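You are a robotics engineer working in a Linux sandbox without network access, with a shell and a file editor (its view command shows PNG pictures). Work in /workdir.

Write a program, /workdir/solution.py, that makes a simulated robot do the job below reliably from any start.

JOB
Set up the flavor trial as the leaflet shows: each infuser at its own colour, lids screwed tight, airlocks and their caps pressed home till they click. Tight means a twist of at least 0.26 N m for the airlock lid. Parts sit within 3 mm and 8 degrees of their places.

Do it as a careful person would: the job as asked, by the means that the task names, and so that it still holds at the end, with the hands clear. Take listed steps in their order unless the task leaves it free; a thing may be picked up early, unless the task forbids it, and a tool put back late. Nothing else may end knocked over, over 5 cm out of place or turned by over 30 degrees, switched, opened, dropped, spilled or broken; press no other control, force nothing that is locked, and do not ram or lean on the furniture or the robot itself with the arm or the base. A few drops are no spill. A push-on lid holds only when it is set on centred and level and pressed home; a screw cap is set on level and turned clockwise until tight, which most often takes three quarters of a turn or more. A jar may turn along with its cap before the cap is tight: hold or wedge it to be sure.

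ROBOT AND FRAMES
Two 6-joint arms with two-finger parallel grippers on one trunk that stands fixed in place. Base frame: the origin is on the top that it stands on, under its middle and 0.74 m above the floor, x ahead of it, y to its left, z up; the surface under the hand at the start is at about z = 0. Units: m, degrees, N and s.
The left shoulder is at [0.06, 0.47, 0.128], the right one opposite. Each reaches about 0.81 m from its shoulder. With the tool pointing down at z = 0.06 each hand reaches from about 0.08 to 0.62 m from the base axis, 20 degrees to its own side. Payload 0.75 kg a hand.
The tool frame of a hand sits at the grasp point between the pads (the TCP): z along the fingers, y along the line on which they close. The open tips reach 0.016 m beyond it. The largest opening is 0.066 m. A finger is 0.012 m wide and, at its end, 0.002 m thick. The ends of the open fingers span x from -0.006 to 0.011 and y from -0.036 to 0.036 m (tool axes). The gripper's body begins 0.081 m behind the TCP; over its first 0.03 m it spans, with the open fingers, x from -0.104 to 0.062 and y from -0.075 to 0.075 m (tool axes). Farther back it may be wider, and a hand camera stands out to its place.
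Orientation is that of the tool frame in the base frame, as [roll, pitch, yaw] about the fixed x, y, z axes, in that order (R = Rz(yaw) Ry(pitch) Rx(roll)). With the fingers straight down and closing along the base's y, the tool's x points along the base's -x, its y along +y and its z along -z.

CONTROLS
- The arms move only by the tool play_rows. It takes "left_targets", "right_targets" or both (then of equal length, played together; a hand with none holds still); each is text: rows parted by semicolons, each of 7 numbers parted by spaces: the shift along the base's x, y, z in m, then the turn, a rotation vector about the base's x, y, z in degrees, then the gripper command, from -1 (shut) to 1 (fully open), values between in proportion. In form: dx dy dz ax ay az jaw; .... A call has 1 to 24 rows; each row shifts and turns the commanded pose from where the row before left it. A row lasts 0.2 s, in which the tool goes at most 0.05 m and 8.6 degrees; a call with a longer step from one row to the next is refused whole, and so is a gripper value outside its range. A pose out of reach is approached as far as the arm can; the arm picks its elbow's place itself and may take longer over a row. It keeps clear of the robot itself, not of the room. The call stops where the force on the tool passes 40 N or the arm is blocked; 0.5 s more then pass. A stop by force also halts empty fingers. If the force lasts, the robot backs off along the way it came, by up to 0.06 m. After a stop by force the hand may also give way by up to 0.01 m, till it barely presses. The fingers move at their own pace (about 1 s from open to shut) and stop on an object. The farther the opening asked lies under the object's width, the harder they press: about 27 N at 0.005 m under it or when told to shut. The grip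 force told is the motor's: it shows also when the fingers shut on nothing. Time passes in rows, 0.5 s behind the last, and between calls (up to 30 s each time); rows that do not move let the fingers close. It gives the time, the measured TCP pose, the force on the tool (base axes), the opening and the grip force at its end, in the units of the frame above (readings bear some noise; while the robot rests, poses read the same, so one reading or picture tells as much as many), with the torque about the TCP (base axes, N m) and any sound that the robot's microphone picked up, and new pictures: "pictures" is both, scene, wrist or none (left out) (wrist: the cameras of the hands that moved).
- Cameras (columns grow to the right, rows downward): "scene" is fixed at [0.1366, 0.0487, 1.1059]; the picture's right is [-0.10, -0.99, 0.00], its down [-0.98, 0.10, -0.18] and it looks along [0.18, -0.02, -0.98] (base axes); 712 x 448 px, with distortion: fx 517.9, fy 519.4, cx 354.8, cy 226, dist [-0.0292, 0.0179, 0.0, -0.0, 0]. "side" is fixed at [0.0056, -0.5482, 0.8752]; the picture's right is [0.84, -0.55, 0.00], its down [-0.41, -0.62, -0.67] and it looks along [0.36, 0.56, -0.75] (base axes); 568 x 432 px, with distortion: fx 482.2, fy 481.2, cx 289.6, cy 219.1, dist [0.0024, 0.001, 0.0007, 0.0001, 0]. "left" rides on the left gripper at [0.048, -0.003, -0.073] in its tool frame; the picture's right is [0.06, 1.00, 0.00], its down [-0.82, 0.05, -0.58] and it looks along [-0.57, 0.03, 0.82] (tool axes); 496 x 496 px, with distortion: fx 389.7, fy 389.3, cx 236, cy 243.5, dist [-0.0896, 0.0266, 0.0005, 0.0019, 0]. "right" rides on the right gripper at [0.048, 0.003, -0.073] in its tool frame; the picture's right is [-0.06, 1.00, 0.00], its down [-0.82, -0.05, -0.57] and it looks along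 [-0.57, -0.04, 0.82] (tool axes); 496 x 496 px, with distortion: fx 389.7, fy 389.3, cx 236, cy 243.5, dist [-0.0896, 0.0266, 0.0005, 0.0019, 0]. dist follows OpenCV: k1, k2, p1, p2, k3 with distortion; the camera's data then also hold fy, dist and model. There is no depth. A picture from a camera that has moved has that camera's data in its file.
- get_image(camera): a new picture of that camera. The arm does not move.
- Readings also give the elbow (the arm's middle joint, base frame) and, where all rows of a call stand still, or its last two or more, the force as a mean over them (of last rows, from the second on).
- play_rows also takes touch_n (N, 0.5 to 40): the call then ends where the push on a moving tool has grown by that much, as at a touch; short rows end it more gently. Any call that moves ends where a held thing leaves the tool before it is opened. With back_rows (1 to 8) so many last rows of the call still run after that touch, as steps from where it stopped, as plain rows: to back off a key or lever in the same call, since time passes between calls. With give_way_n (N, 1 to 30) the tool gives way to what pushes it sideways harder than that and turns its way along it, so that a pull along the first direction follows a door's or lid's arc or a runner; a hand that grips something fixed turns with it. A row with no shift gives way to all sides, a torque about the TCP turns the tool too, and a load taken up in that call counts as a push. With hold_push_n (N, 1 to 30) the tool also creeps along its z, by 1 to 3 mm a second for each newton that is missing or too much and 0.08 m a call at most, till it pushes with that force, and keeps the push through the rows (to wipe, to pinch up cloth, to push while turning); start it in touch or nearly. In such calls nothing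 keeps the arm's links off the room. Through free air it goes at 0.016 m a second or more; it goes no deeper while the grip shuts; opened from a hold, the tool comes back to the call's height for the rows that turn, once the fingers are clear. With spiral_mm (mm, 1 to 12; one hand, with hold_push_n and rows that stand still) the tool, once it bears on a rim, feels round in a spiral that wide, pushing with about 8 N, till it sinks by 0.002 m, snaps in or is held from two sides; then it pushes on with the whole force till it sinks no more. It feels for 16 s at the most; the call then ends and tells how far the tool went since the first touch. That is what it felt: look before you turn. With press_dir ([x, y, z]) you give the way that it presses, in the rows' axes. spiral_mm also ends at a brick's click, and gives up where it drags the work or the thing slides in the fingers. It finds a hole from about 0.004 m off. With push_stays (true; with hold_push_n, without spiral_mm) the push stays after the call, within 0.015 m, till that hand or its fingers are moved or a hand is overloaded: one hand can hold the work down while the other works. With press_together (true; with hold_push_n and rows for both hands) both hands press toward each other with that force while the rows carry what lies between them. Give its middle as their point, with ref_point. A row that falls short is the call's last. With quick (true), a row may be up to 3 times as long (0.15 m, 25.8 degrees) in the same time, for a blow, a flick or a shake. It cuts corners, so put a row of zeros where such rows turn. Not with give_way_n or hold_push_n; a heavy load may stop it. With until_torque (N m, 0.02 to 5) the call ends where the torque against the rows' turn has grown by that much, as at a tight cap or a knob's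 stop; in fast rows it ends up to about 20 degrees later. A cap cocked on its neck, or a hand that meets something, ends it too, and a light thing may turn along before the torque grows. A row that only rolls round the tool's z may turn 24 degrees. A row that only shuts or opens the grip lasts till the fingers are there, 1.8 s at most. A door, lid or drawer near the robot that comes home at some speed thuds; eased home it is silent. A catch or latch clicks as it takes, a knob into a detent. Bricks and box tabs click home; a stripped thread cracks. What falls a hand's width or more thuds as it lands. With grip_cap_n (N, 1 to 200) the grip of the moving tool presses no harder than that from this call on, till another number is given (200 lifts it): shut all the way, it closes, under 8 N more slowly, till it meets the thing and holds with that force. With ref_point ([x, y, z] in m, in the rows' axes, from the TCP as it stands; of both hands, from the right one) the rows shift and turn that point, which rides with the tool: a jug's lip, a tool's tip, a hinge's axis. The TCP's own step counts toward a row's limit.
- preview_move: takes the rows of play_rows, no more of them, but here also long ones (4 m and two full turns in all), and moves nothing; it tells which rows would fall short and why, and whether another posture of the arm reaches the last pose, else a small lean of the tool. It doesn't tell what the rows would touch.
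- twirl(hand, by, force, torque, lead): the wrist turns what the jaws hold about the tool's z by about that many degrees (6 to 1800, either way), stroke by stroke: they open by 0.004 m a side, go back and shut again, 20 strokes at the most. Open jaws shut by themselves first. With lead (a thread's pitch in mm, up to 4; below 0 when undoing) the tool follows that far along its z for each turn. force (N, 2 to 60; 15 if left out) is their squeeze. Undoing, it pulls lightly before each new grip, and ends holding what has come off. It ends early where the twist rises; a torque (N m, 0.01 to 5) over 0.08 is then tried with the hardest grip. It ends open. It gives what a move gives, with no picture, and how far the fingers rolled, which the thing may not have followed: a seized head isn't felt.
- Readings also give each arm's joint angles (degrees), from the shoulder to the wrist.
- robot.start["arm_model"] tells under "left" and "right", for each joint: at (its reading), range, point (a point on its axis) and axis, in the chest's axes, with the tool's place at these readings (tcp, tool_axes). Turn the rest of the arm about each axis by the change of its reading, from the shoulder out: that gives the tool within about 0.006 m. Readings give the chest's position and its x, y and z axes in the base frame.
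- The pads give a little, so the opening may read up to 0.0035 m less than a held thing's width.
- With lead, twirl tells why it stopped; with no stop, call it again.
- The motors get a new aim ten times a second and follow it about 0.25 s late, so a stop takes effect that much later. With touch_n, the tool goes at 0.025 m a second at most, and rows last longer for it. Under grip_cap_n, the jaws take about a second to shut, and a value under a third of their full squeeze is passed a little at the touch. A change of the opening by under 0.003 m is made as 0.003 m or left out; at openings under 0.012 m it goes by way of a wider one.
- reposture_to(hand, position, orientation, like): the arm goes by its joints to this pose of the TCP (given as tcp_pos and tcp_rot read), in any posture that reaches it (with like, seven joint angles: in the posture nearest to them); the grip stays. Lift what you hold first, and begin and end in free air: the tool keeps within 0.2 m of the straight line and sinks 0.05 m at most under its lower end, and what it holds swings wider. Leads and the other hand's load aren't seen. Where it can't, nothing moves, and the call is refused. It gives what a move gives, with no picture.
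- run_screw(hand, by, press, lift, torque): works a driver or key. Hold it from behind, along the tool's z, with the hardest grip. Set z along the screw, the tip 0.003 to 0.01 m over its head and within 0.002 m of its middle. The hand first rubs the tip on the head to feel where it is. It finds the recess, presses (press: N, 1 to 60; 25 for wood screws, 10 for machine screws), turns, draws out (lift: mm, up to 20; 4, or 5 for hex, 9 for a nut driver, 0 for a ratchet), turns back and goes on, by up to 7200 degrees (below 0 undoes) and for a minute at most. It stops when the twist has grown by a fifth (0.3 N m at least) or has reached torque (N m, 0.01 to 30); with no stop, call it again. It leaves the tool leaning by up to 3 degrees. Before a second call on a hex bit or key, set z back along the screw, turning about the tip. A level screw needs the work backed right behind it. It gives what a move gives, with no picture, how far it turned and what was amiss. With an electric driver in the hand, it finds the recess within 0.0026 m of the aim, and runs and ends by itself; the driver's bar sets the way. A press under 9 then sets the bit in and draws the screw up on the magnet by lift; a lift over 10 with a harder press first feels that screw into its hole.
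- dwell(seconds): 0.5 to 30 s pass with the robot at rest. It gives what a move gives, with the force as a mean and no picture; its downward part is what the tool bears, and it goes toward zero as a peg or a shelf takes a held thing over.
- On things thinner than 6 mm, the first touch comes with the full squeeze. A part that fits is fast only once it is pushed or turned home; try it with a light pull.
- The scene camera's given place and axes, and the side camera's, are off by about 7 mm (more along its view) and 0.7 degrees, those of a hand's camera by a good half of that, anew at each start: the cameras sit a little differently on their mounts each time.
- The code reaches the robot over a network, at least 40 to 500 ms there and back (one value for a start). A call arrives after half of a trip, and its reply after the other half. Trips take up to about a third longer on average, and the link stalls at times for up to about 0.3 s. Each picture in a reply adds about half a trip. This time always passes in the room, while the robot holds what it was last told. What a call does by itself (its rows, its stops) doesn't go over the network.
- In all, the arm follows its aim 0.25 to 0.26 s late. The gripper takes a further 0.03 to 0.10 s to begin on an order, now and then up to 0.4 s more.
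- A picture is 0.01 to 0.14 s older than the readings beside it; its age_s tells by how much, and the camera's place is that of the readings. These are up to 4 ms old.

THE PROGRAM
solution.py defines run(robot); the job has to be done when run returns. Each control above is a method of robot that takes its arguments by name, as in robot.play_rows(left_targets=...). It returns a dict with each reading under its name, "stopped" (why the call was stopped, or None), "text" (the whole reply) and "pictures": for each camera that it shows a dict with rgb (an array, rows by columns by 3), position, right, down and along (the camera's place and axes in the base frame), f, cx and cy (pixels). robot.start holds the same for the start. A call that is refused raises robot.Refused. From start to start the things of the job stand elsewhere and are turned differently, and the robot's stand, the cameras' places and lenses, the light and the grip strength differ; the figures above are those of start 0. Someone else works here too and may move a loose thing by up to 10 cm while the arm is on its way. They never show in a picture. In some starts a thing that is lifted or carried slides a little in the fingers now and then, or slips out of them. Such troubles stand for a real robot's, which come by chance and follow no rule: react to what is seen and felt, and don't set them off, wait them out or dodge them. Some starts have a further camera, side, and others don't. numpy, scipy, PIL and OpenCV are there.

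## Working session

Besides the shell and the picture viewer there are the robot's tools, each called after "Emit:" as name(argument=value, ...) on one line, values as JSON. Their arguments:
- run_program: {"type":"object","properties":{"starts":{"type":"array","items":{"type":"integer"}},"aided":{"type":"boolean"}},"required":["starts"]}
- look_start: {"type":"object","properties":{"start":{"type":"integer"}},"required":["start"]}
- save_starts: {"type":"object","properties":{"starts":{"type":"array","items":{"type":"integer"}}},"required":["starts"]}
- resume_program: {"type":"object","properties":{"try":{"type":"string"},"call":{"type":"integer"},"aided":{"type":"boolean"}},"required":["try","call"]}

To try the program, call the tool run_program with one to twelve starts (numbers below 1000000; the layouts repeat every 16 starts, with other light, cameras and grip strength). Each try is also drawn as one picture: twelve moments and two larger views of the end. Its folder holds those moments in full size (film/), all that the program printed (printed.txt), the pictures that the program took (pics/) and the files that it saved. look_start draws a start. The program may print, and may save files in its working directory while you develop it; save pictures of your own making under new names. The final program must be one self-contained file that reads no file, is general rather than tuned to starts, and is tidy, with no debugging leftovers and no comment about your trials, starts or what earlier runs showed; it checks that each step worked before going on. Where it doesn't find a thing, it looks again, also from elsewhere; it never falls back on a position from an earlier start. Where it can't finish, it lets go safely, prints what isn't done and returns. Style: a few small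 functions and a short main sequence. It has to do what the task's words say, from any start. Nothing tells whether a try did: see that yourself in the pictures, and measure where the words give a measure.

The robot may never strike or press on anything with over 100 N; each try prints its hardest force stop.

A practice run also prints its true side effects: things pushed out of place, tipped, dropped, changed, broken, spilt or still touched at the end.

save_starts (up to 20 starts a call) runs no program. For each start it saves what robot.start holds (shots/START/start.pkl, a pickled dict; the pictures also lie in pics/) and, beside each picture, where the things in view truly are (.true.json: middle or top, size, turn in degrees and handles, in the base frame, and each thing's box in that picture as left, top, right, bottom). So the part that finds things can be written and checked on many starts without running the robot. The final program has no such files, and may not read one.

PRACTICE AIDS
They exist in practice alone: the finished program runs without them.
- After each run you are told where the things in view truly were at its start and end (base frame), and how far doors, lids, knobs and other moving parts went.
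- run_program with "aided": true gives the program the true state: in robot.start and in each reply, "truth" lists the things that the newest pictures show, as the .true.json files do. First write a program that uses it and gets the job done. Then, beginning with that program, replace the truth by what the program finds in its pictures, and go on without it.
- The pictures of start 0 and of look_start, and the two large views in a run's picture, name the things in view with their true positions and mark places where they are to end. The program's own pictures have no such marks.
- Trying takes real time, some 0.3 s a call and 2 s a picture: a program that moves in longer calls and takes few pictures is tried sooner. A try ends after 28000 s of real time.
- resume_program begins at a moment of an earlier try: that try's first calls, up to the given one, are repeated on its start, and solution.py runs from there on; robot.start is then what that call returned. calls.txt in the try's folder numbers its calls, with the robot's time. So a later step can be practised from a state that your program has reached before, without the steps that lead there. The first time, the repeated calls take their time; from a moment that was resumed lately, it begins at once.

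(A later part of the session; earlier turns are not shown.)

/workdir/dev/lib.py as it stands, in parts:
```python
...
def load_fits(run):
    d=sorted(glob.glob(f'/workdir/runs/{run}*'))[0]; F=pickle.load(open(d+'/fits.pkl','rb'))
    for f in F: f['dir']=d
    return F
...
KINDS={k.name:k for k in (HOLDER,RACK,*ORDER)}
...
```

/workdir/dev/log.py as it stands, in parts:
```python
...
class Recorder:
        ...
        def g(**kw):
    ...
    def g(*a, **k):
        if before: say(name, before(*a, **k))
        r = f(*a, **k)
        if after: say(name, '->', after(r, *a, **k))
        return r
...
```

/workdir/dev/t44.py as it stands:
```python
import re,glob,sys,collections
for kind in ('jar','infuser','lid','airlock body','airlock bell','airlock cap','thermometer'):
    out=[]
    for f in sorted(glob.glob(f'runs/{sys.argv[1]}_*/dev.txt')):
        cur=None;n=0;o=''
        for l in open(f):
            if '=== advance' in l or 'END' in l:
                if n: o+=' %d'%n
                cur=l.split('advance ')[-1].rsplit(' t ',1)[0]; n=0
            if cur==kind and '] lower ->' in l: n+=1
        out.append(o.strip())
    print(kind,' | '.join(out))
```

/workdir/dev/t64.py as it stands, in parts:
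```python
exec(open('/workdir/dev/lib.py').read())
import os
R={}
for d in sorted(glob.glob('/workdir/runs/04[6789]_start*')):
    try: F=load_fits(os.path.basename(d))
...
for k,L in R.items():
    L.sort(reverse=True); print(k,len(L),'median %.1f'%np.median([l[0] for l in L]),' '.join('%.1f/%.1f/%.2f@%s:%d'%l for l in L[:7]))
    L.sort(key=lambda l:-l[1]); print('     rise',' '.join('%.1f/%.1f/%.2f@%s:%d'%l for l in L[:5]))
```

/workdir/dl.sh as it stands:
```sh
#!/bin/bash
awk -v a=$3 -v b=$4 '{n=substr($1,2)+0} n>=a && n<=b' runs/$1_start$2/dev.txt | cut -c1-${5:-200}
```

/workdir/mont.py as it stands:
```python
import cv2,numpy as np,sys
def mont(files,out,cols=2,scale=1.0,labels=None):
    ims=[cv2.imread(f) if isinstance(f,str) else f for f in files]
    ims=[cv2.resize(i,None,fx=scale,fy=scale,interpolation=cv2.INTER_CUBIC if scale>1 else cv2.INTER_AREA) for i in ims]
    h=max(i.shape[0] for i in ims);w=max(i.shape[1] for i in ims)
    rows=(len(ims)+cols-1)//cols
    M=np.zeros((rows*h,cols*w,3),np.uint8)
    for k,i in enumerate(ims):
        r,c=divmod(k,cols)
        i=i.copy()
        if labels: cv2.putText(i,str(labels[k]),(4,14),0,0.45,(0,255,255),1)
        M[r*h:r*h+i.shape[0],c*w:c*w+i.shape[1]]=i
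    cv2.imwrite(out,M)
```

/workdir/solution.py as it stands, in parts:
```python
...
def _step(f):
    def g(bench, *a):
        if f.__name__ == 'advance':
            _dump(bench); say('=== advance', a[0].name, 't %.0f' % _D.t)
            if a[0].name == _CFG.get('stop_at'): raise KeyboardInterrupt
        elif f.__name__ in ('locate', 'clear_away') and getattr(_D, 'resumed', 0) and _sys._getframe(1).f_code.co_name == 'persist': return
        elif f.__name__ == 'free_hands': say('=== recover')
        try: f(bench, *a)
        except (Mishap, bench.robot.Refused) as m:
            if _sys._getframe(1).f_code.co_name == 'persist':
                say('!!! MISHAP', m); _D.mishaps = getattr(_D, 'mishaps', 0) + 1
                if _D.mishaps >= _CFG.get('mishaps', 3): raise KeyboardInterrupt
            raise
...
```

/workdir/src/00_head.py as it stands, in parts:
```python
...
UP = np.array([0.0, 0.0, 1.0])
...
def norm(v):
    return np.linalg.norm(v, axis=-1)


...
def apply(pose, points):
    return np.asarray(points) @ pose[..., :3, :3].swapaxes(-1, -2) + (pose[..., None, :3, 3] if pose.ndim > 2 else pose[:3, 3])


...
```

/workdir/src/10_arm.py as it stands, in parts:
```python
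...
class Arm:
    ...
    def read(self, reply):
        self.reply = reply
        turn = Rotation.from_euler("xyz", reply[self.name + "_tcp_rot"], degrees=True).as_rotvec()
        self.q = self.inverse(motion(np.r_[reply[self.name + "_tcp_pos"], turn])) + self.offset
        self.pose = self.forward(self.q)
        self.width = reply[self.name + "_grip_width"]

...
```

Emit:
run_program(starts=[129,130,133,134,135,136,137,138,139,140,141,142], aided=true)

```text
start 129: the program ran to its end; ended at 1870 s after 1063 calls; force stops 0; side effects: none; picture: runs/050_start129/film.png
truly, at the start (base frame, m): jar holder middle [0.315, -0.015, 0.017], turned -86.0 degrees; trial jar middle [0.149, 0.249, 0.048], turned -17.0 degrees; ginger infuser middle [0.465, 0.281, 0.024], turned -133.0 degrees; airlock bell middle [0.337, -0.379, 0.019], turned -133.0 degrees; trial jar middle [0.286, 0.253, 0.048], turned 98.0 degrees; berry infuser middle [0.188, 0.358, 0.024], turned -174.0 degrees; airlock bell middle [0.279, -0.304, 0.019], turned -22.0 degrees; trial jar middle [0.384, 0.24, 0.048], turned -78.0 degrees; mint infuser middle [0.287, 0.351, 0.024], turned -90.0 degrees; airlock bell middle [0.45, -0.264, 0.019], turned -107.0 degrees; stick thermometer middle [0.405, -0.1, 0.067], turned -90.0 degrees; airlock lid middle [0.178, -0.232, 0.011], turned 15.0 degrees; airlock body middle [0.476, 0.148, 0.018], turned -61.0 degrees; airlock cap middle [0.112, 0.1, 0.006], turned 139.0 degrees; airlock lid middle [0.305, -0.238, 0.011], turned -90.0 degrees; airlock body middle [0.488, -0.069, 0.018], turned -17.0 degrees
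truly, at the end (base frame, m): jar holder middle [0.314, -0.016, 0.017], turned -86.0 degrees; trial jar middle [0.317, 0.007, 0.056], turned -116.0 degrees; airlock bell middle [0.322, -0.087, 0.154], turned -129.0 degrees; trial jar middle [0.311, 0.102, 0.056], turned -2.0 degrees; berry infuser middle [0.317, 0.006, 0.083], turned 166.0 degrees; airlock bell middle [0.315, 0.006, 0.154], turned 125.0 degrees; trial jar middle [0.323, -0.088, 0.056], turned -1.0 degrees; mint infuser middle [0.322, -0.087, 0.082], turned -62.0 degrees; airlock bell middle [0.312, 0.103, 0.154], turned 39.0 degrees; stick thermometer middle [0.327, -0.154, 0.072], turned -91.0 degrees; airlock lid middle [0.317, 0.007, 0.103], turned -172.0 degrees; airlock body middle [0.311, 0.102, 0.136], turned -147.0 degrees; airlock cap middle [0.311, 0.102, 0.173], turned 139.0 degrees; airlock lid middle [0.323, -0.088, 0.103], turned -4.0 degrees; airlock body middle [0.317, 0.007, 0.136], turned -178.0 degrees; airlock cap middle [0.317, 0.007, 0.173], turned -28.0 degrees
Trying again: the hand has met something
The flavor trial is set up.

start 130: the program ran to its end; ended at 1676 s after 1131 calls; force stops 0; side effects: none; picture: runs/050_start130/film.png
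truly, at the start (base frame, m): jar holder middle [0.33, -0.01, 0.017], turned -90.0 degrees; trial jar middle [0.139, 0.095, 0.048], turned 88.0 degrees; ginger infuser middle [0.517, 0.303, 0.024], turned 111.0 degrees; airlock bell middle [0.404, -0.053, 0.019], turned 117.0 degrees; trial jar middle [0.172, 0.298, 0.048], turned 62.0 degrees; berry infuser middle [0.368, 0.28, 0.024], turned -164.0 degrees; airlock bell middle [0.544, -0.291, 0.019], turned -175.0 degrees; trial jar middle [0.458, 0.216, 0.048], turned 141.0 degrees; mint infuser middle [0.38, 0.382, 0.024], turned 104.0 degrees; airlock bell middle [0.271, -0.35, 0.019], turned -154.0 degrees; stick thermometer middle [0.455, -0.1, 0.067], turned -90.0 degrees; airlock lid middle [0.22, -0.245, 0.011], turned -75.0 degrees; airlock body middle [0.487, -0.188, 0.018], turned 87.0 degrees; airlock cap middle [0.231, -0.014, 0.006], turned -95.0 degrees; airlock lid middle [0.356, -0.23, 0.011], turned -71.0 degrees; airlock body middle [0.275, 0.28, 0.018], turned 93.0 degrees
truly, at the end (base frame, m): jar holder middle [0.328, -0.01, 0.017], turned -90.0 degrees; trial jar middle [0.331, -0.083, 0.056], turned -5.0 degrees; ginger infuser middle [0.332, 0.108, 0.083], turned -14.0 degrees; airlock bell middle [0.331, 0.106, 0.154], turned 124.0 degrees; trial jar middle [0.332, 0.108, 0.056], turned -54.0 degrees; berry infuser middle [0.332, 0.013, 0.083], turned 170.0 degrees; airlock bell middle [0.33, 0.012, 0.154], turned -80.0 degrees; trial jar middle [0.332, 0.012, 0.056], turned 29.0 degrees; mint infuser middle [0.331, -0.084, 0.082], turned 126.0 degrees; airlock bell middle [0.33, -0.083, 0.154], turned -157.0 degrees; stick thermometer middle [0.331, -0.15, 0.072], turned -79.0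 degrees; airlock lid middle [0.332, 0.012, 0.103], turned -14.0 degrees; airlock body middle [0.331, -0.083, 0.136], turned -64.0 degrees; airlock cap middle [0.332, 0.012, 0.173], turned 173.0 degrees; airlock lid middle [0.332, 0.108, 0.103], turned -16.0 degrees; airlock body middle [0.332, 0.108, 0.136], turned 17.0 degrees
Trying again: the jar is not where it was
Trying again: the jar is not where it was
Trying again: the jar is not where it was
Trying again: the jar is not where it was
The flavor trial is set up.

start 133: the program ran to its end; ended at 1472 s after 971 calls; force stops 0; side effects: none; picture: runs/050_start133/film.png
truly, at the start (base frame, m): jar holder middle [0.325, 0.024, 0.017], turned -95.0 degrees; trial jar middle [0.281, 0.271, 0.048], turned 16.0 degrees; ginger infuser middle [0.51, 0.406, 0.024], turned -179.0 degrees; airlock bell middle [0.582, -0.334, 0.019], turned 178.0 degrees; trial jar middle [0.064, 0.26, 0.048], turned -54.0 degrees; berry infuser middle [0.175, 0.33, 0.024], turned -79.0 degrees; airlock bell middle [0.29, -0.35, 0.019], turned -145.0 degrees; trial jar middle [0.172, 0.245, 0.048], turned -88.0 degrees; mint infuser middle [0.49, 0.281, 0.024], turned 171.0 degrees; airlock bell middle [0.44, -0.107, 0.019], turned -106.0 degrees; stick thermometer middle [0.42, -0.047, 0.067], turned -94.0 degrees; airlock lid middle [0.281, -0.204, 0.011], turned -94.0 degrees; airlock body middle [0.512, 0.01, 0.018], turned 40.0 degrees; airlock cap middle [0.221, 0.11, 0.006], turned 168.0 degrees; airlock lid middle [0.365, -0.192, 0.011], turned -86.0 degrees; airlock body middle [0.533, 0.186, 0.018], turned -136.0 degrees
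truly, at the end (base frame, m): jar holder middle [0.324, 0.023, 0.017], turned -95.0 degrees; trial jar middle [0.329, 0.046, 0.056], turned -33.0 degrees; ginger infuser middle [0.338, 0.141, 0.083], turned 70.0 degrees; airlock bell middle [0.329, 0.047, 0.154], turned -122.0 degrees; trial jar middle [0.338, 0.141, 0.056], turned -155.0 degrees; berry infuser middle [0.329, 0.047, 0.083], turned -141.0 degrees; airlock bell middle [0.319, -0.05, 0.154], turned 7.0 degrees; trial jar middle [0.321, -0.049, 0.056], turned -9.0 degrees; mint infuser middle [0.32, -0.049, 0.083], turned 150.0 degrees; airlock bell middle [0.336, 0.14, 0.154], turned -167.0 degrees; stick thermometer middle [0.315, -0.116, 0.072], turned -92.0 degrees; airlock lid middle [0.329, 0.046, 0.103], turned -28.0 degrees; airlock body middle [0.329, 0.046, 0.136], turned 170.0 degrees; airlock cap middle [0.338, 0.141, 0.173], turned 173.0 degrees; airlock lid middle [0.338, 0.141, 0.103], turned -123.0 degrees; airlock body middle [0.338, 0.141, 0.136], turned -144.0 degrees
Trying again: the jar is not where it was
The flavor trial is set up.

start 134: the program ran to its end; ended at 1397 s after 983 calls; force stops 0; side effects: none; picture: runs/050_start134/film.png
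truly, at the start (base frame, m): jar holder middle [0.37, 0.013, 0.017], turned -90.0 degrees; trial jar middle [0.127, 0.222, 0.048], turned 154.0 degrees; ginger infuser middle [0.495, 0.329, 0.024], turned 55.0 degrees; airlock bell middle [0.28, -0.12, 0.019], turned -124.0 degrees; trial jar middle [0.264, 0.468, 0.048], turned 89.0 degrees; berry infuser middle [0.234, 0.286, 0.024], turned -51.0 degrees; airlock bell middle [0.452, -0.275, 0.019], turned -162.0 degrees; trial jar middle [0.502, 0.214, 0.048], turned -93.0 degrees; mint infuser middle [0.392, 0.299, 0.024], turned -39.0 degrees; airlock bell middle [0.4, -0.247, 0.019], turned 143.0 degrees; stick thermometer middle [0.473, -0.073, 0.067], turned -97.0 degrees; airlock lid middle [0.171, -0.154, 0.011], turned -153.0 degrees; airlock body middle [0.315, 0.238, 0.018], turned -6.0 degrees; airlock cap middle [0.258, 0.155, 0.006], turned -83.0 degrees; airlock lid middle [0.276, -0.238, 0.011], turned -179.0 degrees; airlock body middle [0.49, -0.206, 0.018], turned -63.0 degrees
truly, at the end (base frame, m): jar holder middle [0.369, 0.012, 0.017], turned -91.0 degrees; trial jar middle [0.373, 0.035, 0.056], turned 35.0 degrees; ginger infuser middle [0.374, 0.13, 0.083], turned -25.0 degrees; airlock bell middle [0.374, 0.129, 0.154], turned -43.0 degrees; trial jar middle [0.375, 0.13, 0.056], turned -2.0 degrees; berry infuser middle [0.373, 0.035, 0.083], turned -54.0 degrees; airlock bell middle [0.372, -0.061, 0.154], turned 87.0 degrees; trial jar middle [0.371, -0.06, 0.056], turned 135.0 degrees; mint infuser middle [0.372, -0.06, 0.082], turned 4.0 degrees; airlock bell middle [0.373, 0.034, 0.154], turned -27.0 degrees; stick thermometer middle [0.371, -0.127, 0.072], turned -76.0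 degrees; airlock lid middle [0.373, 0.035, 0.103], turned -100.0 degrees; airlock body middle [0.375, 0.13, 0.136], turned 26.0 degrees; airlock cap middle [0.375, 0.13, 0.173], turned -83.0 degrees; airlock lid middle [0.371, -0.06, 0.103], turned -85.0 degrees; airlock body middle [0.371, -0.06, 0.136], turned 154.0 degrees
Trying again: the jar is not where it was
The flavor trial is set up.

start 135: the program ran to its end; ended at 1987 s after 1048 calls; force stops 0; side effects: none; picture: runs/050_start135/film.png
truly, at the start (base frame, m): jar holder middle [0.335, 0.007, 0.017], turned -90.0 degrees; trial jar middle [0.076, 0.213, 0.048], turned -156.0 degrees; ginger infuser middle [0.483, 0.378, 0.024], turned 29.0 degrees; airlock bell middle [0.465, -0.34, 0.019], turned -33.0 degrees; trial jar middle [0.227, 0.419, 0.048], turned 15.0 degrees; berry infuser middle [0.138, 0.306, 0.024], turned -101.0 degrees; airlock bell middle [0.412, -0.284, 0.019], turned -67.0 degrees; trial jar middle [0.48, 0.156, 0.048], turned -66.0 degrees; mint infuser middle [0.268, 0.33, 0.024], turned 93.0 degrees; airlock bell middle [0.154, -0.116, 0.019], turned -102.0 degrees; stick thermometer middle [0.473, -0.107, 0.067], turned -89.0 degrees; airlock lid middle [0.204, -0.222, 0.011], turned -111.0 degrees; airlock body middle [0.418, -0.029, 0.026], turned 25.0 degrees; airlock cap middle [0.238, 0.262, 0.006], turned 163.0 degrees; airlock lid middle [0.34, -0.24, 0.011], turned 48.0 degrees; airlock body middle [0.368, 0.278, 0.018], turned -144.0 degrees
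truly, at the end (base frame, m): jar holder middle [0.334, 0.006, 0.017], turned -90.0 degrees; trial jar middle [0.337, 0.028, 0.056], turned 92.0 degrees; ginger infuser middle [0.338, 0.124, 0.083], turned -79.0 degrees; airlock bell middle [0.336, -0.066, 0.154], turned -35.0 degrees; trial jar middle [0.337, 0.124, 0.056], turned -94.0 degrees; berry infuser middle [0.337, 0.029, 0.083], turned -90.0 degrees; airlock bell middle [0.336, 0.03, 0.154], turned 108.0 degrees; trial jar middle [0.338, -0.067, 0.056], turned 178.0 degrees; mint infuser middle [0.338, -0.067, 0.082], turned 122.0 degrees; airlock bell middle [0.336, 0.125, 0.154], turned -100.0 degrees; stick thermometer middle [0.337, -0.134, 0.072], turned -77.0 degrees; airlock lid middle [0.337, 0.124, 0.103], turned 101.0 degrees; airlock body middle [0.338, -0.067, 0.136], turned -96.0 degrees; airlock cap middle [0.337, 0.124, 0.173], turned 164.0 degrees; airlock lid middle [0.338, -0.067, 0.103], turned 136.0 degrees; airlock body middle [0.337, 0.028, 0.136], turned 95.0 degrees
Trying again: the lid does not go in
The flavor trial is set up.

start 136: the program ran to its end; ended at 1465 s after 962 calls; force stops 0; side effects: none; picture: runs/050_start136/film.png
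truly, at the start (base frame, m): jar holder middle [0.32, 0.016, 0.017], turned -91.0 degrees; trial jar middle [0.36, 0.405, 0.048], turned -80.0 degrees; ginger infuser middle [0.504, 0.379, 0.024], turned -116.0 degrees; airlock bell middle [0.115, -0.104, 0.019], turned 174.0 degrees; trial jar middle [0.596, 0.24, 0.048], turned -110.0 degrees; berry infuser middle [0.269, 0.269, 0.024], turned 80.0 degrees; airlock bell middle [0.465, -0.158, 0.019], turned 108.0 degrees; trial jar middle [0.113, 0.28, 0.048], turned -108.0 degrees; mint infuser middle [0.391, 0.295, 0.024], turned 65.0 degrees; airlock bell middle [0.518, 0.095, 0.019], turned 99.0 degrees; stick thermometer middle [0.45, -0.062, 0.067], turned -77.0 degrees; airlock lid middle [0.201, -0.196, 0.011], turned -3.0 degrees; airlock body middle [0.511, 0.162, 0.018], turned 24.0 degrees; airlock cap middle [0.1, 0.064, 0.006], turned 164.0 degrees; airlock lid middle [0.286, -0.258, 0.011], turned -90.0 degrees; airlock body middle [0.48, 0.221, 0.018], turned 66.0 degrees
truly, at the end (base frame, m): jar holder middle [0.317, 0.014, 0.017], turned -92.0 degrees; trial jar middle [0.324, 0.132, 0.056], turned -179.0 degrees; ginger infuser middle [0.324, 0.132, 0.082], turned 151.0 degrees; airlock bell middle [0.32, 0.038, 0.154], turned 172.0 degrees; trial jar middle [0.319, -0.059, 0.056], turned 115.0 degrees; berry infuser middle [0.322, 0.037, 0.083], turned -21.0 degrees; airlock bell middle [0.317, -0.058, 0.154], turned -48.0 degrees; trial jar middle [0.322, 0.037, 0.056], turned 147.0 degrees; airlock bell middle [0.323, 0.131, 0.154], turned 105.0 degrees; stick thermometer middle [0.317, -0.125, 0.072], turned -75.0 degrees; airlock lid middle [0.324, 0.132, 0.103], turned 65.0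 degrees; airlock body middle [0.319, -0.059, 0.136], turned 134.0 degrees; airlock cap middle [0.322, 0.037, 0.173], turned -87.0 degrees; airlock lid middle [0.322, 0.037, 0.103], turned -20.0 degrees; airlock body middle [0.324, 0.132, 0.136], turned 74.0 degrees; airlock cap middle [0.324, 0.132, 0.173], turned -34.0 degrees
The flavor trial is set up.

start 137: the program ran to its end; ended at 1438 s after 994 calls; force stops 0; side effects: none; picture: runs/050_start137/film.png
truly, at the start (base frame, m): jar holder middle [0.28, -0.01, 0.017], turned -90.0 degrees; trial jar middle [0.162, 0.219, 0.048], turned 166.0 degrees; ginger infuser middle [0.389, 0.414, 0.024], turned 64.0 degrees; airlock bell middle [0.481, -0.311, 0.019], turned 141.0 degrees; trial jar middle [0.063, 0.223, 0.048], turned 109.0 degrees; berry infuser middle [0.268, 0.331, 0.024], turned -98.0 degrees; airlock bell middle [0.337, -0.347, 0.019], turned 121.0 degrees; trial jar middle [0.431, 0.211, 0.048], turned 179.0 degrees; mint infuser middle [0.349, 0.229, 0.024], turned 45.0 degrees; airlock bell middle [0.359, -0.193, 0.019], turned -38.0 degrees; stick thermometer middle [0.373, -0.094, 0.067], turned -86.0 degrees; airlock lid middle [0.106, -0.272, 0.011], turned -106.0 degrees; airlock body middle [0.461, -0.225, 0.018], turned 63.0 degrees; airlock cap middle [0.128, 0.129, 0.006], turned 86.0 degrees; airlock lid middle [0.36, -0.275, 0.011], turned -111.0 degrees; airlock body middle [0.252, 0.201, 0.018], turned 166.0 degrees
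truly, at the end (base frame, m): jar holder middle [0.28, -0.012, 0.017], turned -91.0 degrees; trial jar middle [0.284, 0.011, 0.056], turned 60.0 degrees; ginger infuser middle [0.286, 0.106, 0.083], turned -33.0 degrees; airlock bell middle [0.283, 0.011, 0.154], turned 29.0 degrees; trial jar middle [0.286, 0.106, 0.056], turned 20.0 degrees; berry infuser middle [0.284, 0.012, 0.083], turned 161.0 degrees; airlock bell middle [0.283, -0.083, 0.154], turned 123.0 degrees; trial jar middle [0.282, -0.084, 0.056], turned -151.0 degrees; mint infuser middle [0.282, -0.084, 0.082], turned 54.0 degrees; airlock bell middle [0.285, 0.105, 0.154], turned -147.0 degrees; stick thermometer middle [0.281, -0.151, 0.072], turned 44.0 degrees; airlock lid middle [0.284, 0.011, 0.103], turned -146.0 degrees; airlock body middle [0.284, 0.011, 0.136], turned -159.0 degrees; airlock cap middle [0.286, 0.106, 0.173], turned 86.0 degrees; airlock lid middle [0.282, -0.084, 0.103], turned -38.0 degrees; airlock body middle [0.286, 0.106, 0.136], turned 7.0 degrees
Trying again: a part slipped out of the left hand
The flavor trial is set up.

start 138: the program ran to its end; ended at 1683 s after 1005 calls; force stops 0; side effects: none; picture: runs/050_start138/film.png
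truly, at the start (base frame, m): jar holder middle [0.359, 0.054, 0.017], turned -95.0 degrees; trial jar middle [0.138, 0.222, 0.048], turned -179.0 degrees; ginger infuser middle [0.496, 0.319, 0.024], turned -126.0 degrees; airlock bell middle [0.059, -0.136, 0.019], turned 97.0 degrees; trial jar middle [0.583, 0.243, 0.048], turned -53.0 degrees; berry infuser middle [0.242, 0.306, 0.024], turned -81.0 degrees; airlock bell middle [0.148, -0.295, 0.019], turned -78.0 degrees; trial jar middle [0.395, 0.336, 0.048], turned -30.0 degrees; mint infuser middle [0.343, 0.461, 0.024], turned -98.0 degrees; airlock bell middle [0.354, -0.302, 0.019], turned -6.0 degrees; stick thermometer middle [0.48, -0.018, 0.067], turned -89.0 degrees; airlock lid middle [0.252, -0.219, 0.011], turned 149.0 degrees; airlock body middle [0.521, -0.109, 0.018], turned 176.0 degrees; airlock cap middle [0.147, 0.072, 0.006], turned 10.0 degrees; airlock lid middle [0.344, -0.208, 0.011], turned -99.0 degrees; airlock body middle [0.431, -0.18, 0.018], turned 166.0 degrees
truly, at the end (base frame, m): jar holder middle [0.356, 0.052, 0.017], turned -95.0 degrees; trial jar middle [0.353, -0.021, 0.056], turned -121.0 degrees; ginger infuser middle [0.371, 0.17, 0.083], turned 136.0 degrees; airlock bell middle [0.37, 0.171, 0.154], turned 96.0 degrees; trial jar middle [0.362, 0.074, 0.056], turned -154.0 degrees; berry infuser middle [0.362, 0.074, 0.083], turned -178.0 degrees; airlock bell middle [0.36, 0.073, 0.154], turned 167.0 degrees; trial jar middle [0.371, 0.169, 0.056], turned -123.0 degrees; mint infuser middle [0.352, -0.021, 0.082], turned -173.0 degrees; airlock bell middle [0.352, -0.021, 0.154], turned -106.0 degrees; stick thermometer middle [0.346, -0.087, 0.072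], turned -92.0 degrees; airlock lid middle [0.353, -0.021, 0.103], turned -130.0 degrees; airlock body middle [0.362, 0.074, 0.136], turned 153.0 degrees; airlock cap middle [0.362, 0.074, 0.173], turned 157.0 degrees; airlock lid middle [0.362, 0.074, 0.103], turned 30.0 degrees; airlock body middle [0.353, -0.021, 0.136], turned 148.0 degrees
Trying again: the jar is not where it was
The flavor trial is set up.

start 139: the program ran to its end; ended at 1687 s after 1035 calls; force stops 0; side effects: none; picture: runs/050_start139/film.png
truly, at the start (base frame, m): jar holder middle [0.28, -0.01, 0.017], turned -90.0 degrees; trial jar middle [0.189, -0.09, 0.048], turned -112.0 degrees; ginger infuser middle [0.523, 0.257, 0.024], turned -47.0 degrees; airlock bell middle [0.178, -0.182, 0.019], turned -142.0 degrees; trial jar middle [0.37, 0.31, 0.048], turned -4.0 degrees; berry infuser middle [0.139, 0.33, 0.024], turned 22.0 degrees; airlock bell middle [0.355, -0.137, 0.019], turned 59.0 degrees; trial jar middle [0.385, 0.194, 0.048], turned -32.0 degrees; mint infuser middle [0.294, 0.24, 0.024], turned -154.0 degrees; airlock bell middle [0.469, -0.085, 0.019], turned -45.0 degrees; stick thermometer middle [0.405, -0.1, 0.067], turned -90.0 degrees; airlock lid middle [0.075, -0.164, 0.011], turned 87.0 degrees; airlock body middle [0.362, 0.031, 0.018], turned 162.0 degrees; airlock cap middle [0.136, 0.121, 0.006], turned -71.0 degrees; airlock lid middle [0.17, -0.262, 0.011], turned 118.0 degrees; airlock body middle [0.464, 0.109, 0.018], turned -151.0 degrees
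truly, at the end (base frame, m): jar holder middle [0.279, -0.012, 0.017], turned -91.0 degrees; trial jar middle [0.281, -0.084, 0.056], turned 151.0 degrees; ginger infuser middle [0.285, 0.106, 0.083], turned -141.0 degrees; airlock bell middle [0.281, -0.084, 0.154], turned -136.0 degrees; trial jar middle [0.284, 0.106, 0.056], turned -87.0 degrees; berry infuser middle [0.283, 0.011, 0.083], turned 14.0 degrees; airlock bell middle [0.281, 0.01, 0.154], turned 61.0 degrees; trial jar middle [0.282, 0.011, 0.056], turned -62.0 degrees; mint infuser middle [0.282, -0.084, 0.082], turned -144.0 degrees; airlock bell middle [0.284, 0.105, 0.154], turned -42.0 degrees; stick thermometer middle [0.281, -0.151, 0.072], turned 38.0 degrees; airlock lid middle [0.284, 0.106, 0.103], turned 179.0 degrees; airlock body middle [0.282, 0.011, 0.136], turned -149.0 degrees; airlock cap middle [0.284, 0.106, 0.173], turned -73.0 degrees; airlock lid middle [0.282, 0.011, 0.103], turned -37.0 degrees; airlock body middle [0.284, 0.106, 0.136], turned 6.0 degrees
Trying again: a part slipped out of the right hand
The flavor trial is set up.

start 140: the program ran to its end; ended at 1637 s after 976 calls; force stops 0; side effects: none; picture: runs/050_start140/film.png
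truly, at the start (base frame, m): jar holder middle [0.291, -0.011, 0.017], turned -90.0 degrees; trial jar middle [0.111, 0.317, 0.048], turned 90.0 degrees; ginger infuser middle [0.371, 0.258, 0.024], turned -18.0 degrees; airlock bell middle [0.192, -0.193, 0.019], turned -38.0 degrees; trial jar middle [0.098, 0.193, 0.048], turned -2.0 degrees; berry infuser middle [0.234, 0.373, 0.024], turned -11.0 degrees; airlock bell middle [0.09, -0.271, 0.019], turned -167.0 degrees; trial jar middle [0.185, 0.224, 0.048], turned -102.0 degrees; mint infuser middle [0.386, 0.388, 0.024], turned -152.0 degrees; airlock bell middle [0.201, -0.367, 0.019], turned -73.0 degrees; stick thermometer middle [0.389, -0.045, 0.067], turned -91.0 degrees; airlock lid middle [0.055, -0.134, 0.011], turned 95.0 degrees; airlock body middle [0.476, 0.134, 0.018], turned -13.0 degrees; airlock cap middle [0.105, 0.006, 0.006], turned 6.0 degrees; airlock lid middle [0.31, -0.263, 0.011], turned -109.0 degrees; airlock body middle [0.475, 0.248, 0.018], turned -124.0 degrees
truly, at the end (base frame, m): jar holder middle [0.289, -0.01, 0.017], turned -89.0 degrees; trial jar middle [0.291, 0.108, 0.056], turned -4.0 degrees; ginger infuser middle [0.292, 0.108, 0.082], turned -118.0 degrees; airlock bell middle [0.29, 0.109, 0.154], turned 62.0 degrees; trial jar middle [0.294, -0.081, 0.056], turned 84.0 degrees; berry infuser middle [0.293, 0.013, 0.083], turned -49.0 degrees; airlock bell middle [0.291, 0.011, 0.154], turned -31.0 degrees; trial jar middle [0.293, 0.013, 0.056], turned 153.0 degrees; mint infuser middle [0.294, -0.081, 0.083], turned -138.0 degrees; stick thermometer middle [0.295, -0.149, 0.072], turned -89.0 degrees; airlock lid middle [0.291, 0.108, 0.103], turned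 170.0 degrees; airlock body middle [0.293, 0.013, 0.136], turned 160.0 degrees; airlock cap middle [0.293, 0.013, 0.173], turned 122.0 degrees; airlock lid middle [0.294, -0.081, 0.103], turned -4.0 degrees; airlock body middle [0.291, 0.108, 0.136], turned 16.0 degrees; airlock cap middle [0.291, 0.108, 0.173], turned 98.0 degrees
Trying again: the jar is not where it was
The flavor trial is set up.

start 141: the program ran to its end; ended at 1397 s after 967 calls; force stops 0; side effects: none; picture: runs/050_start141/film.png
truly, at the start (base frame, m): jar holder middle [0.356, 0.0, 0.017], turned -89.0 degrees; trial jar middle [0.182, 0.176, 0.048], turned -23.0 degrees; ginger infuser middle [0.584, 0.287, 0.024], turned 57.0 degrees; airlock bell middle [0.23, -0.206, 0.019], turned -86.0 degrees; trial jar middle [0.243, -0.087, 0.048], turned 104.0 degrees; berry infuser middle [0.26, 0.296, 0.024], turned 88.0 degrees; airlock bell middle [0.452, -0.348, 0.019], turned -50.0 degrees; trial jar middle [0.521, 0.183, 0.048], turned 6.0 degrees; mint infuser middle [0.351, 0.237, 0.024], turned 171.0 degrees; airlock bell middle [0.341, -0.341, 0.019], turned 31.0 degrees; stick thermometer middle [0.455, -0.1, 0.067], turned -90.0 degrees; airlock lid middle [0.093, -0.22, 0.011], turned 82.0 degrees; airlock body middle [0.507, -0.16, 0.018], turned 125.0 degrees; airlock cap middle [0.254, 0.054, 0.006], turned -72.0 degrees; airlock lid middle [0.348, -0.266, 0.011], turned -165.0 degrees; airlock body middle [0.527, 0.063, 0.018], turned -131.0 degrees
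truly, at the end (base frame, m): jar holder middle [0.355, 0.0, 0.017], turned -89.0 degrees; trial jar middle [0.358, 0.023, 0.056], turned -127.0 degrees; ginger infuser middle [0.357, 0.117, 0.083], turned -63.0 degrees; airlock bell middle [0.355, 0.117, 0.154], turned -84.0 degrees; trial jar middle [0.36, -0.072, 0.056], turned 121.0 degrees; berry infuser middle [0.358, 0.023, 0.083], turned 104.0 degrees; airlock bell middle [0.358, -0.072, 0.154], turned 113.0 degrees; trial jar middle [0.356, 0.118, 0.056], turned -20.0 degrees; mint infuser middle [0.36, -0.072, 0.083], turned 174.0 degrees; airlock bell middle [0.358, 0.025, 0.154], turned -92.0 degrees; stick thermometer middle [0.361, -0.139, 0.072], turned -91.0 degrees; airlock lid middle [0.356, 0.118, 0.103], turned -108.0 degrees; airlock body middle [0.36, -0.072, 0.136], turned 172.0 degrees; airlock cap middle [0.356, 0.118, 0.173], turned -71.0 degrees; airlock lid middle [0.36, -0.072, 0.103], turned -85.0 degrees; airlock body middle [0.358, 0.023, 0.136], turned -159.0 degrees
The flavor trial is set up.

start 142: the program ran to its end; ended at 1824 s after 997 calls; force stops 0; side effects: none; picture: runs/050_start142/film.png
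truly, at the start (base frame, m): jar holder middle [0.341, 0.06, 0.017], turned -92.0 degrees; trial jar middle [0.109, 0.22, 0.048], turned -16.0 degrees; ginger infuser middle [0.434, 0.269, 0.024], turned 5.0 degrees; airlock bell middle [0.13, -0.222, 0.019], turned -30.0 degrees; trial jar middle [0.101, 0.307, 0.048], turned 180.0 degrees; berry infuser middle [0.332, 0.399, 0.024], turned -88.0 degrees; airlock bell middle [0.44, -0.284, 0.019], turned 2.0 degrees; trial jar middle [0.245, 0.26, 0.048], turned -163.0 degrees; mint infuser middle [0.507, 0.436, 0.024], turned -145.0 degrees; airlock bell middle [0.19, -0.225, 0.019], turned 66.0 degrees; stick thermometer middle [0.426, -0.034, 0.067], turned -90.0 degrees; airlock lid middle [0.259, -0.167, 0.011], turned -47.0 degrees; airlock body middle [0.501, -0.006, 0.018], turned -20.0 degrees; airlock cap middle [0.235, 0.179, 0.006], turned 43.0 degrees; airlock lid middle [0.367, -0.161, 0.011], turned -97.0 degrees; airlock body middle [0.523, 0.141, 0.018], turned -33.0 degrees
truly, at the end (base frame, m): jar holder middle [0.34, 0.059, 0.017], turned -92.0 degrees; trial jar middle [0.34, -0.013, 0.056], turned 59.0 degrees; ginger infuser middle [0.348, 0.177, 0.083], turned -93.0 degrees; airlock bell middle [0.348, 0.179, 0.154], turned -29.0 degrees; trial jar middle [0.348, 0.177, 0.056], turned 81.0 degrees; berry infuser middle [0.344, 0.081, 0.083], turned 152.0 degrees; airlock bell middle [0.339, -0.011, 0.154], turned -7.0 degrees; trial jar middle [0.344, 0.081, 0.056], turned 89.0 degrees; mint infuser middle [0.34, -0.013, 0.083], turned 122.0 degrees; airlock bell middle [0.343, 0.08, 0.154], turned -43.0 degrees; stick thermometer middle [0.338, -0.08, 0.072], turned -90.0 degrees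; airlock lid middle [0.34, -0.013, 0.103], turned 35.0 degrees; airlock body middle [0.34, -0.013, 0.136], turned -102.0 degrees; airlock cap middle [0.348, 0.177, 0.173], turned 42.0 degrees; airlock lid middle [0.344, 0.081, 0.103], turned -33.0 degrees; airlock body middle [0.348, 0.177, 0.136], turned 44.0 degrees
The flavor trial is set up.
```

```bash
cd /workdir && cp solution.py dev/sol_050.py && cat dev/t61.py | head -20 && timeout 100 python3 dev/t61.py 050; grep -H "MISHAP" runs/050_start*/dev.txt | sed 's/runs.//; s/.dev.txt//; s/!!! MISHAP//' | cut -c1-110; python3 dev/t44.py 050; grep -h "END" runs/050_start*/dev.txt | tr '\n' ' '
```

```text
import glob,re,sys,numpy as np
# per lid: torques in the finishing grips
for d in sorted(glob.glob('runs/%s_*/dev.txt'%sys.argv[1])):
    out=[];cur=None
    for l in open(d):
        if re.match(r'\[\d+\] screw_down',l): cur=dict(run=[],fin=[]); out.append(cur)
        m=re.search(r'twist -> ([\d.-]+) lean ([\d.]+).* g (\d+)',l)
        if m: (cur['fin'] if float(m[2])>0 else cur['run']).append((float(m[1]),float(m[2])))
    print(d.split('/')[1],' | '.join('%.2f over %.2f @%.1f n%d'%(max(c['fin'])[0],np.median([x[0] for x in c['run'][:5]]),max(c['fin'])[1],len(c['run'])) if c['fin'] else 'none' for c in out))
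050_start129 0.63 over 0.16 @7.5 n11 | 0.82 over 0.20 @6.8 n11 | 0.70 over 0.12 @6.8 n11
050_start130 0.63 over 0.12 @9.0 n11 | 0.93 over 0.14 @6.0 n11 | 0.45 over 0.14 @7.5 n11
050_start133 0.64 over 0.16 @5.2 n11 | 0.67 over 0.17 @8.3 n11 | 0.63 over 0.17 @8.3 n11
050_start134 0.50 over 0.15 @7.5 n11 | 0.63 over 0.13 @6.8 n11 | 0.64 over 0.17 @5.2 n11
050_start135 0.77 over 0.14 @6.0 n11 | 0.53 over 0.17 @9.0 n11 | 0.51 over 0.14 @9.0 n11
050_start136 0.77 over 0.20 @6.8 n11 | 0.82 over 0.18 @7.5 n11 | 0.75 over 0.16 @7.5 n11
050_start137 0.54 over 0.11 @7.5 n11 | 0.94 over 0.18 @8.2 n11 | 0.53 over 0.11 @5.2 n11
050_start138 0.79 over 0.18 @6.8 n11 | 0.57 over 0.16 @8.2 n11 | 0.62 over 0.15 @6.8 n11
050_start139 0.57 over 0.13 @6.0 n11 | 0.79 over 0.14 @6.8 n11 | 0.51 over 0.11 @5.2 n11
050_start140 0.62 over 0.17 @7.5 n11 | 0.57 over 0.17 @4.5 n11 | 0.68 over 0.19 @6.8 n11
050_start141 0.75 over 0.12 @6.8 n11 | 0.65 over 0.16 @8.2 n11 | 0.55 over 0.18 @7.5 n11
050_start142 0.69 over 0.15 @6.7 n11 | 0.51 over 0.12 @9.0 n11 | 0.58 over 0.14 @6.8 n11
050_start129:[721]  the hand has met something
050_start130:[190]  the jar is not where it was
050_start130:[203]  the jar is not where it was
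050_start130:[216]  the jar is not where it was
050_start130:[228]  the jar is not where it was
050_start133:[83]  the jar is not where it was
050_start134:[109]  the jar is not where it was
050_start135:[374]  the lid does not go in
050_start137:[94]  a part slipped out of the left hand
050_start138:[80]  the jar is not where it was
050_start139:[720]  a part slipped out of the right hand
050_start140:[79]  the jar is not where it was
jar 2 2 3 | 1 2 3 | 2 1 1 | 1 1 5 | 4 1 2 | 1 1 1 | 1 2 4 | 2 1 2 | 2 2 3 | 1 1 1 | 1 1 1 | 1 1 1
infuser 1 1 1 | 1 1 1 | 1 1 1 | 1 1 1 | 1 1 1 | 1 1 1 | 1 1 1 | 1 1 1 | 1 1 1 | 1 1 3 | 1 1 1 | 1 1 1
lid 1 1 1 | 1 1 2 | 1 1 1 | 1 1 1 | 1 1 1 1 | 1 1 1 | 1 1 2 | 1 1 1 | 1 1 1 | 1 1 1 | 1 3 2 | 1 1 1
airlock body 1 1 1 | 1 1 1 | 1 1 1 | 1 1 1 | 1 1 1 | 1 1 1 | 1 1 1 | 1 1 1 | 1 1 1 | 1 1 1 | 1 1 1 | 1 1 1
airlock bell 1 1 1 | 1 1 1 | 1 1 1 | 1 1 1 | 1 1 1 | 1 1 1 | 1 1 1 | 1 1 1 | 1 1 1 | 1 1 1 | 1 1 1 | 1 1 1
airlock cap 1 1 1 | 1 3 2 | 1 1 1 | 1 1 1 | 1 1 1 | 2 1 2 | 1 1 1 | 1 1 1 | 1 2 1 | 1 1 1 | 1 1 1 | 2 1 1
thermometer 1 | 1 | 1 | 1 | 1 | 1 | 1 | 1 | 1 | 1 | 1 | 1
[1063] END t 1869 real 2333 cpu 117 mem 452 [1131] END t 1676 real 2210 cpu 127 mem 434 [971] END t 1472 real 2000 cpu 126 mem 434 [983] END t 1397 real 1943 cpu 109 mem 434 [1048] END t 1987 real 2468 cpu 120 mem 426 [962] END t 1465 real 2024 cpu 119 mem 443 [994] END t 1438 real 1950 cpu 99 mem 444 [1005] END t 1682 real 2243 cpu 136 mem 433 [1035] END t 1687 real 2196 cpu 113 mem 451 [976] END t 1637 real 2096 cpu 105 mem 436 [967] END t 1396 real 1932 cpu 100 mem 442 [997] END t 1824 real 2310 cpu 119 mem 439 
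```

```bash
cd /workdir && ./dl.sh 050 130 180 250 150 | grep -v "fit refine\|fit accept\|check_holder\|spot -> holder\|<genexpr>" | head -50; echo; ./dl.sh 050 135 350 378 200 | grep -v "fit refine\|fit accept"; echo;  ./dl.sh 050 129 705 735 170 | grep -v "fit refine\|fit accept\|check_holder"
```

```text
[180]   fit see_held jar 0.35/0.82 moved [-0.9 -0.5  0.4] tilt 1.5 | err [ 3.3  3.5 -0.7] tilt 0
[184]   fit check_seat jar 0.55/1.00 moved [-2.  -0.1  0.6] tilt 0.3 | err [2.6 2.1 0.3] tilt 0
[184]   fit check_seat jar 0.54/1.00 moved [-2.2 -0.1 -3.2] tilt 0.4 | err [2.5 2.1 0.5] tilt 0
[184] === advance jar t 329
[184] pick_up jar right slot 2 tilt -42 head -75 open 66 cost 2.0 turn True at [ 256.1 -525.    26.3]
[190]   fit examine jar 0.20/1.00 moved [11.1  6.3 -4.3] tilt 80.9
[190] !!! MISHAP the jar is not where it was
[190] === recover
[196] === advance jar t 353
[197] spot -> jar 0.28 [ 236. -498.]
[197] spot -> jar 0.18 [ 283.  -585.5] fallen
[200]   fit inspect jar 0.31/1.00 moved [ 0.6 -0.5  0. ] tilt 84.8
[200] pick_up jar right slot 2 tilt -42 head -80 open 66 cost 2.0 turn True at [ 256.1 -523.2   26.6]
[203]   fit examine jar 0.18/1.00 moved [ 8.   6.8 -3.2] tilt 81.4
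[203] !!! MISHAP the jar is not where it was
[203] === recover
[209] === advance jar t 378
[210] spot -> jar 0.28 [ 236. -498.]
[210] spot -> jar 0.18 [ 311.5 -574. ] fallen
[213]   fit inspect jar 0.32/1.00 moved [ 0.6 -0.4  0.5] tilt 84.4
[213] pick_up jar right slot 2 tilt -42 head -72 open 66 cost 2.0 turn True at [ 252.3 -523.1   28.4]
[216]   fit examine jar 0.20/0.94 moved [15.  10.3 -2.5] tilt 80.2
[216] !!! MISHAP the jar is not where it was
[216] === recover
[221] === advance jar t 401
[222] spot -> jar 0.28 [ 236. -498.]
[222] spot -> jar 0.17 [ 278.  -589.8] fallen
[225]   fit inspect jar 0.31/1.00 moved [ 0.2  0.2 -0.2] tilt 78.9
[225] pick_up jar right slot 2 tilt -42 head 68 open 66 cost 2.0 turn True at [ 253.5 -481.4   26.1]
[228]   fit examine jar 0.15/0.96 moved [ 12.  -17.    3.1] tilt 74.7
[228] !!! MISHAP the jar is not where it was
[228] === recover
[234] === advance jar t 427
[235] spot -> jar 0.23 [ 234. -498.]
[235] spot -> jar 0.18 [ 312.6 -572.1] fallen
[235] spot -> jar 0.23 [ 234. -498.]
[235] spot -> jar 0.62 [165.4  52.4] fallen
[239]   fit inspect jar 0.63/1.00 moved [-0.1  0.7  0.9] tilt 0.3 | err [3.3 1.5 0.8] tilt 0
[239] pick_up jar right slot 2 tilt -12 head -56 open 66 cost 2.0 turn True at [142.3  96.5  48.8]
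[246]   fit examine jar 0.70/1.00 moved [-1.2 -1.9 -3.2] tilt 0.3 | err [ 2.2 -0.4 -2.4] tilt 0

[354]   fit examine lid 0.67/1.00 moved [-5.2  2.2  1.8] tilt 0.0 | err [-5.2 -3.8  1.8] tilt 0
[357]   fit examine lid 0.63/1.00 moved [ 0.3 -0.3 -0.7] tilt 0.0 | err [-4.9 -4.1  1.1] tilt 0
[357]   fit examine lid 0.40/1.00 moved [-0.   0.  -4.9] tilt 179.9 | err [-4.9 -4.  -3.8] tilt 0
[358] reach_in -> [-0.6  1.7  1.3] F [0.1 1.5 4.9] Mz -0.04 w 66.0 g 0
[359] pick_up -> lid right slot 1 tilt 12 head 60 open 66 cost 0.5 turn True at [ 199.1 -226.1   12.1] F [-1.2 -0.1  2.1] Mz -0.04 w 55.4 g 18 grasp off [3.  0.  6.2]
[362]   fit see_held lid 0.62/0.86 moved [ 0.4  0.2 -0.1] tilt 0.5 | err [-1.9 -3.5  2.7] tilt 0
[362]   fit see_place holder 0.65/0.14 moved [0.6 1.6 0.8] tilt 0.0 | err [-1.4 -1.3  0.8] tilt 0
[362]   fit see_place infuser 0.70/0.73 moved [ 1.  -1.1  0.7] tilt 0.7 | err [-0.  -2.4  1.5] tilt 0
[371] lower -> None s(2.4,-0.0,-0.8) s(-2.4,2.3,2.2) s(-0.6,0.2,-1.4) s(0.7,0.8,1.8) 108(-0.6,0.6,-0.6|2) 104(-0.4,0.5,-0.7|7) 101(0.2,1.4,0.6|7) 97(0.1,1.6,0.8|6)
[372]   fit see_held lid 0.22/0.85 moved [1.4 1.8 1.3] tilt 1.2 | err [-1.8 -4.1  2.1] tilt 23
[372]   fit see_held lid 0.59/0.82 moved [1.4 1.6 0.7] tilt 23.0 | err [-1.8 -4.3  1.5] tilt 23
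[374]   fit see_held lid 0.18/0.86 moved [1.8 2.2 0.8] tilt 1.8 | err [-0.8 -4.3  1.4] tilt 23
[374]   fit see_held lid 0.58/0.82 moved [1.3 1.5 0.7] tilt 23.6 | err [-1.2 -4.9  1.2] tilt 23
[374] !!! MISHAP the lid does not go in
[374] === recover
[374] set_down lid
[378]   fit see_held lid 0.61/0.82 moved [-0.4  0.2 -0.1] tilt 0.6 | err [-4.3 -3.1  1. ] tilt 1

[705]    press 13 [-2.4 -0.8 -1.1] F [-0.2  1.4 18. ] Mz -0.13 w 0.0 g 6
[706]    HEARD ['heard: snap']
[706]    press 18 [-2.2 -0.6 -1.9] F [-1.9  3.7 21.6] Mz -0.03 w 0.0 g 6
[708]    press 18 [-2.2 -0.2 24.9] F [-5.3  7.4 -5.4] Mz 0.05 w 0.0 g 6
[708] === advance airlock body t 1232
[708] pick_up airlock body right slot 1 tilt -70 head 48 open 51 cost 22.0 turn True at [486.3 -70.6  15.2]
[715]   fit examine body 0.55/1.00 moved [-0.3  0.9  1.6] tilt 89.6 | err [-2.1 -0.8 -1.1] tilt 90
[720]   fit examine body 0.60/1.00 moved [-0.4 -0.9 -0.7] tilt 89.5 | err [-2.5 -1.7 -1.8] tilt 90
[720]   fit examine body 0.47/0.90 moved [-0.1 -0.1  0.1] tilt 91.0 | err [-19.2 -20.4  -1.5] tilt 90
[721] !!! MISHAP the hand has met something
[721] === recover
[727] spot -> holder 0.14 [ 288. -370.]
[727] === advance airlock body t 1272
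[727] pick_up airlock body right slot 1 tilt 90 head -132 open 51 cost 23.2 turn False at [485.5 -70.7  16.2]
[731]   fit examine body 0.63/0.64 moved [-2.2 -2.  -4.6] tilt 86.7 | err [-4.7 -3.6 -6.4] tilt 90
[735]   fit examine body 0.53/0.81 moved [1.4 3.2 4.4] tilt 89.5 | err [-3.3 -0.4 -2. ] tilt 90
```

```bash
cd /workdir && ./dl.sh 050 130 0 75 130 | grep "spot -> jar\|inspect jar"; ls runs/050_start130/ov | head -40 | tr '\n' ' '; cat > dev/t65.py <<'EOF'
exec(open('/workdir/dev/lib.py').read())
import os
R={}
for d in sorted(glob.glob('/workdir/runs/04[6789]_start*')+glob.glob('/workdir/runs/05*_start*')):
    try: F=load_fits(os.path.basename(d))
    except Exception: continue
    for i,f in enumerate(F):
        if f['who']=='inspect':
            K=KINDS[f['kind']]; c=apply(f['pose'],UP*K.height/2); t=f['truth']
            ok=bool(t and norm(c-t['centre'])<.012)
            nxt=next((g for g in F[i+1:] if g['who']=='examine' and g['kind']==f['kind'] and norm(apply(g['prior'],UP*K.height/2)-c)<.008),None)
            ok=ok or bool(nxt and nxt['match']>.5)
            if f['match']>K.least-.1: R.setdefault((K.name,ok),[]).append((f['match'],os.path.basename(d).replace('_start',':'),f['n']))
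for (k,ok),L in sorted(R.items()):
    L.sort(reverse=not ok); print(k,KINDS[k].least,'true' if ok else 'unconfirmed',len(L),' '.join('%.2f@%s:%d'%l for l in L[:7]))
EOF
timeout 300 python3 dev/t65.py
```

```text
[7] spot -> jar 0.68 [466. 208.]
[7] spot -> jar 0.54 [182. 292.]
[7] spot -> jar 0.28 [ 244. -504.]
[57] spot -> jar 0.72 [460. 216.]
[57] spot -> jar 0.56 [176. 298.]
[57] spot -> jar 0.30 [ 238. -516.]
[64]   fit inspect jar 0.30/1.00 moved [ 0.1 -0.  -0.2] tilt 86.8
0007.jpg 0007.pic 0011.jpg 0011.pic 0014.jpg 0014.pic 0017.jpg 0017.pic 0020.jpg 0020.pic 0023.jpg 0023.pic 0026.jpg 0026.pic 0029.jpg 0029.pic 0035.jpg 0035.pic 0038.jpg 0038.pic 0041.jpg 0041.pic 0044.jpg 0044.pic 0047.jpg 0047.pic 0050.jpg 0050.pic 0053.jpg 0053.pic 0057.jpg 0057.pic 0061.jpg 0061.pic 0064.jpg 0064.pic 0069.jpg 0069.pic 0075.jpg 0075.pic airlock bell 0.4 true 5 0.65@049:118:969 0.65@049:114:801 0.69@049:112:857 0.77@050:138:65 0.79@047:92:711
airlock body 0.37 unconfirmed 31 0.65@047:81:855 0.64@047:81:852 0.64@047:81:831 0.60@047:81:73 0.60@048:98:66 0.60@047:82:66 0.60@049:124:72
airlock body 0.37 true 111 0.38@050:136:63 0.40@048:96:71 0.42@047:91:80 0.43@048:111:69 0.43@047:84:65 0.43@049:115:68 0.44@048:105:74
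airlock cap 0.4 unconfirmed 14 0.60@049:115:1440 0.55@049:115:1327 0.51@049:115:1389 0.50@047:81:1159 0.50@047:81:1143 0.48@047:81:79 0.46@049:115:1371
airlock cap 0.4 true 4 0.64@049:115:1037 0.65@049:118:1174 0.75@049:112:1757 0.75@049:125:1101
infuser 0.4 unconfirmed 1 0.38@049:117:323
infuser 0.4 true 7 0.50@049:124:273 0.61@049:120:224 0.70@048:104:185 0.72@049:115:263 0.73@047:82:221 0.75@050:133:80 0.76@049:126:82
jar 0.3 unconfirmed 7 0.38@048:106:70 0.32@050:130:213 0.31@050:130:200 0.31@050:130:225 0.30@050:130:64 0.27@049:114:64 0.26@048:106:64
jar 0.3 true 29 0.41@049:115:165 0.47@049:114:138 0.47@050:139:68 0.49@049:123:70 0.49@047:84:117 0.50@048:99:127 0.50@049:125:63
lid 0.4 unconfirmed 2 0.53@047:82:366 0.34@049:124:560
lid 0.4 true 13 0.47@049:124:605 0.47@049:124:659 0.48@049:124:623 0.48@049:124:587 0.49@049:124:641 0.49@049:124:677 0.51@049:124:569
thermometer 0.25 unconfirmed 3 0.49@049:125:1285 0.46@049:120:1157 0.43@049:120:1185
thermometer 0.25 true 3 0.50@049:120:1291 0.55@049:123:1128 0.57@049:120:1209
```

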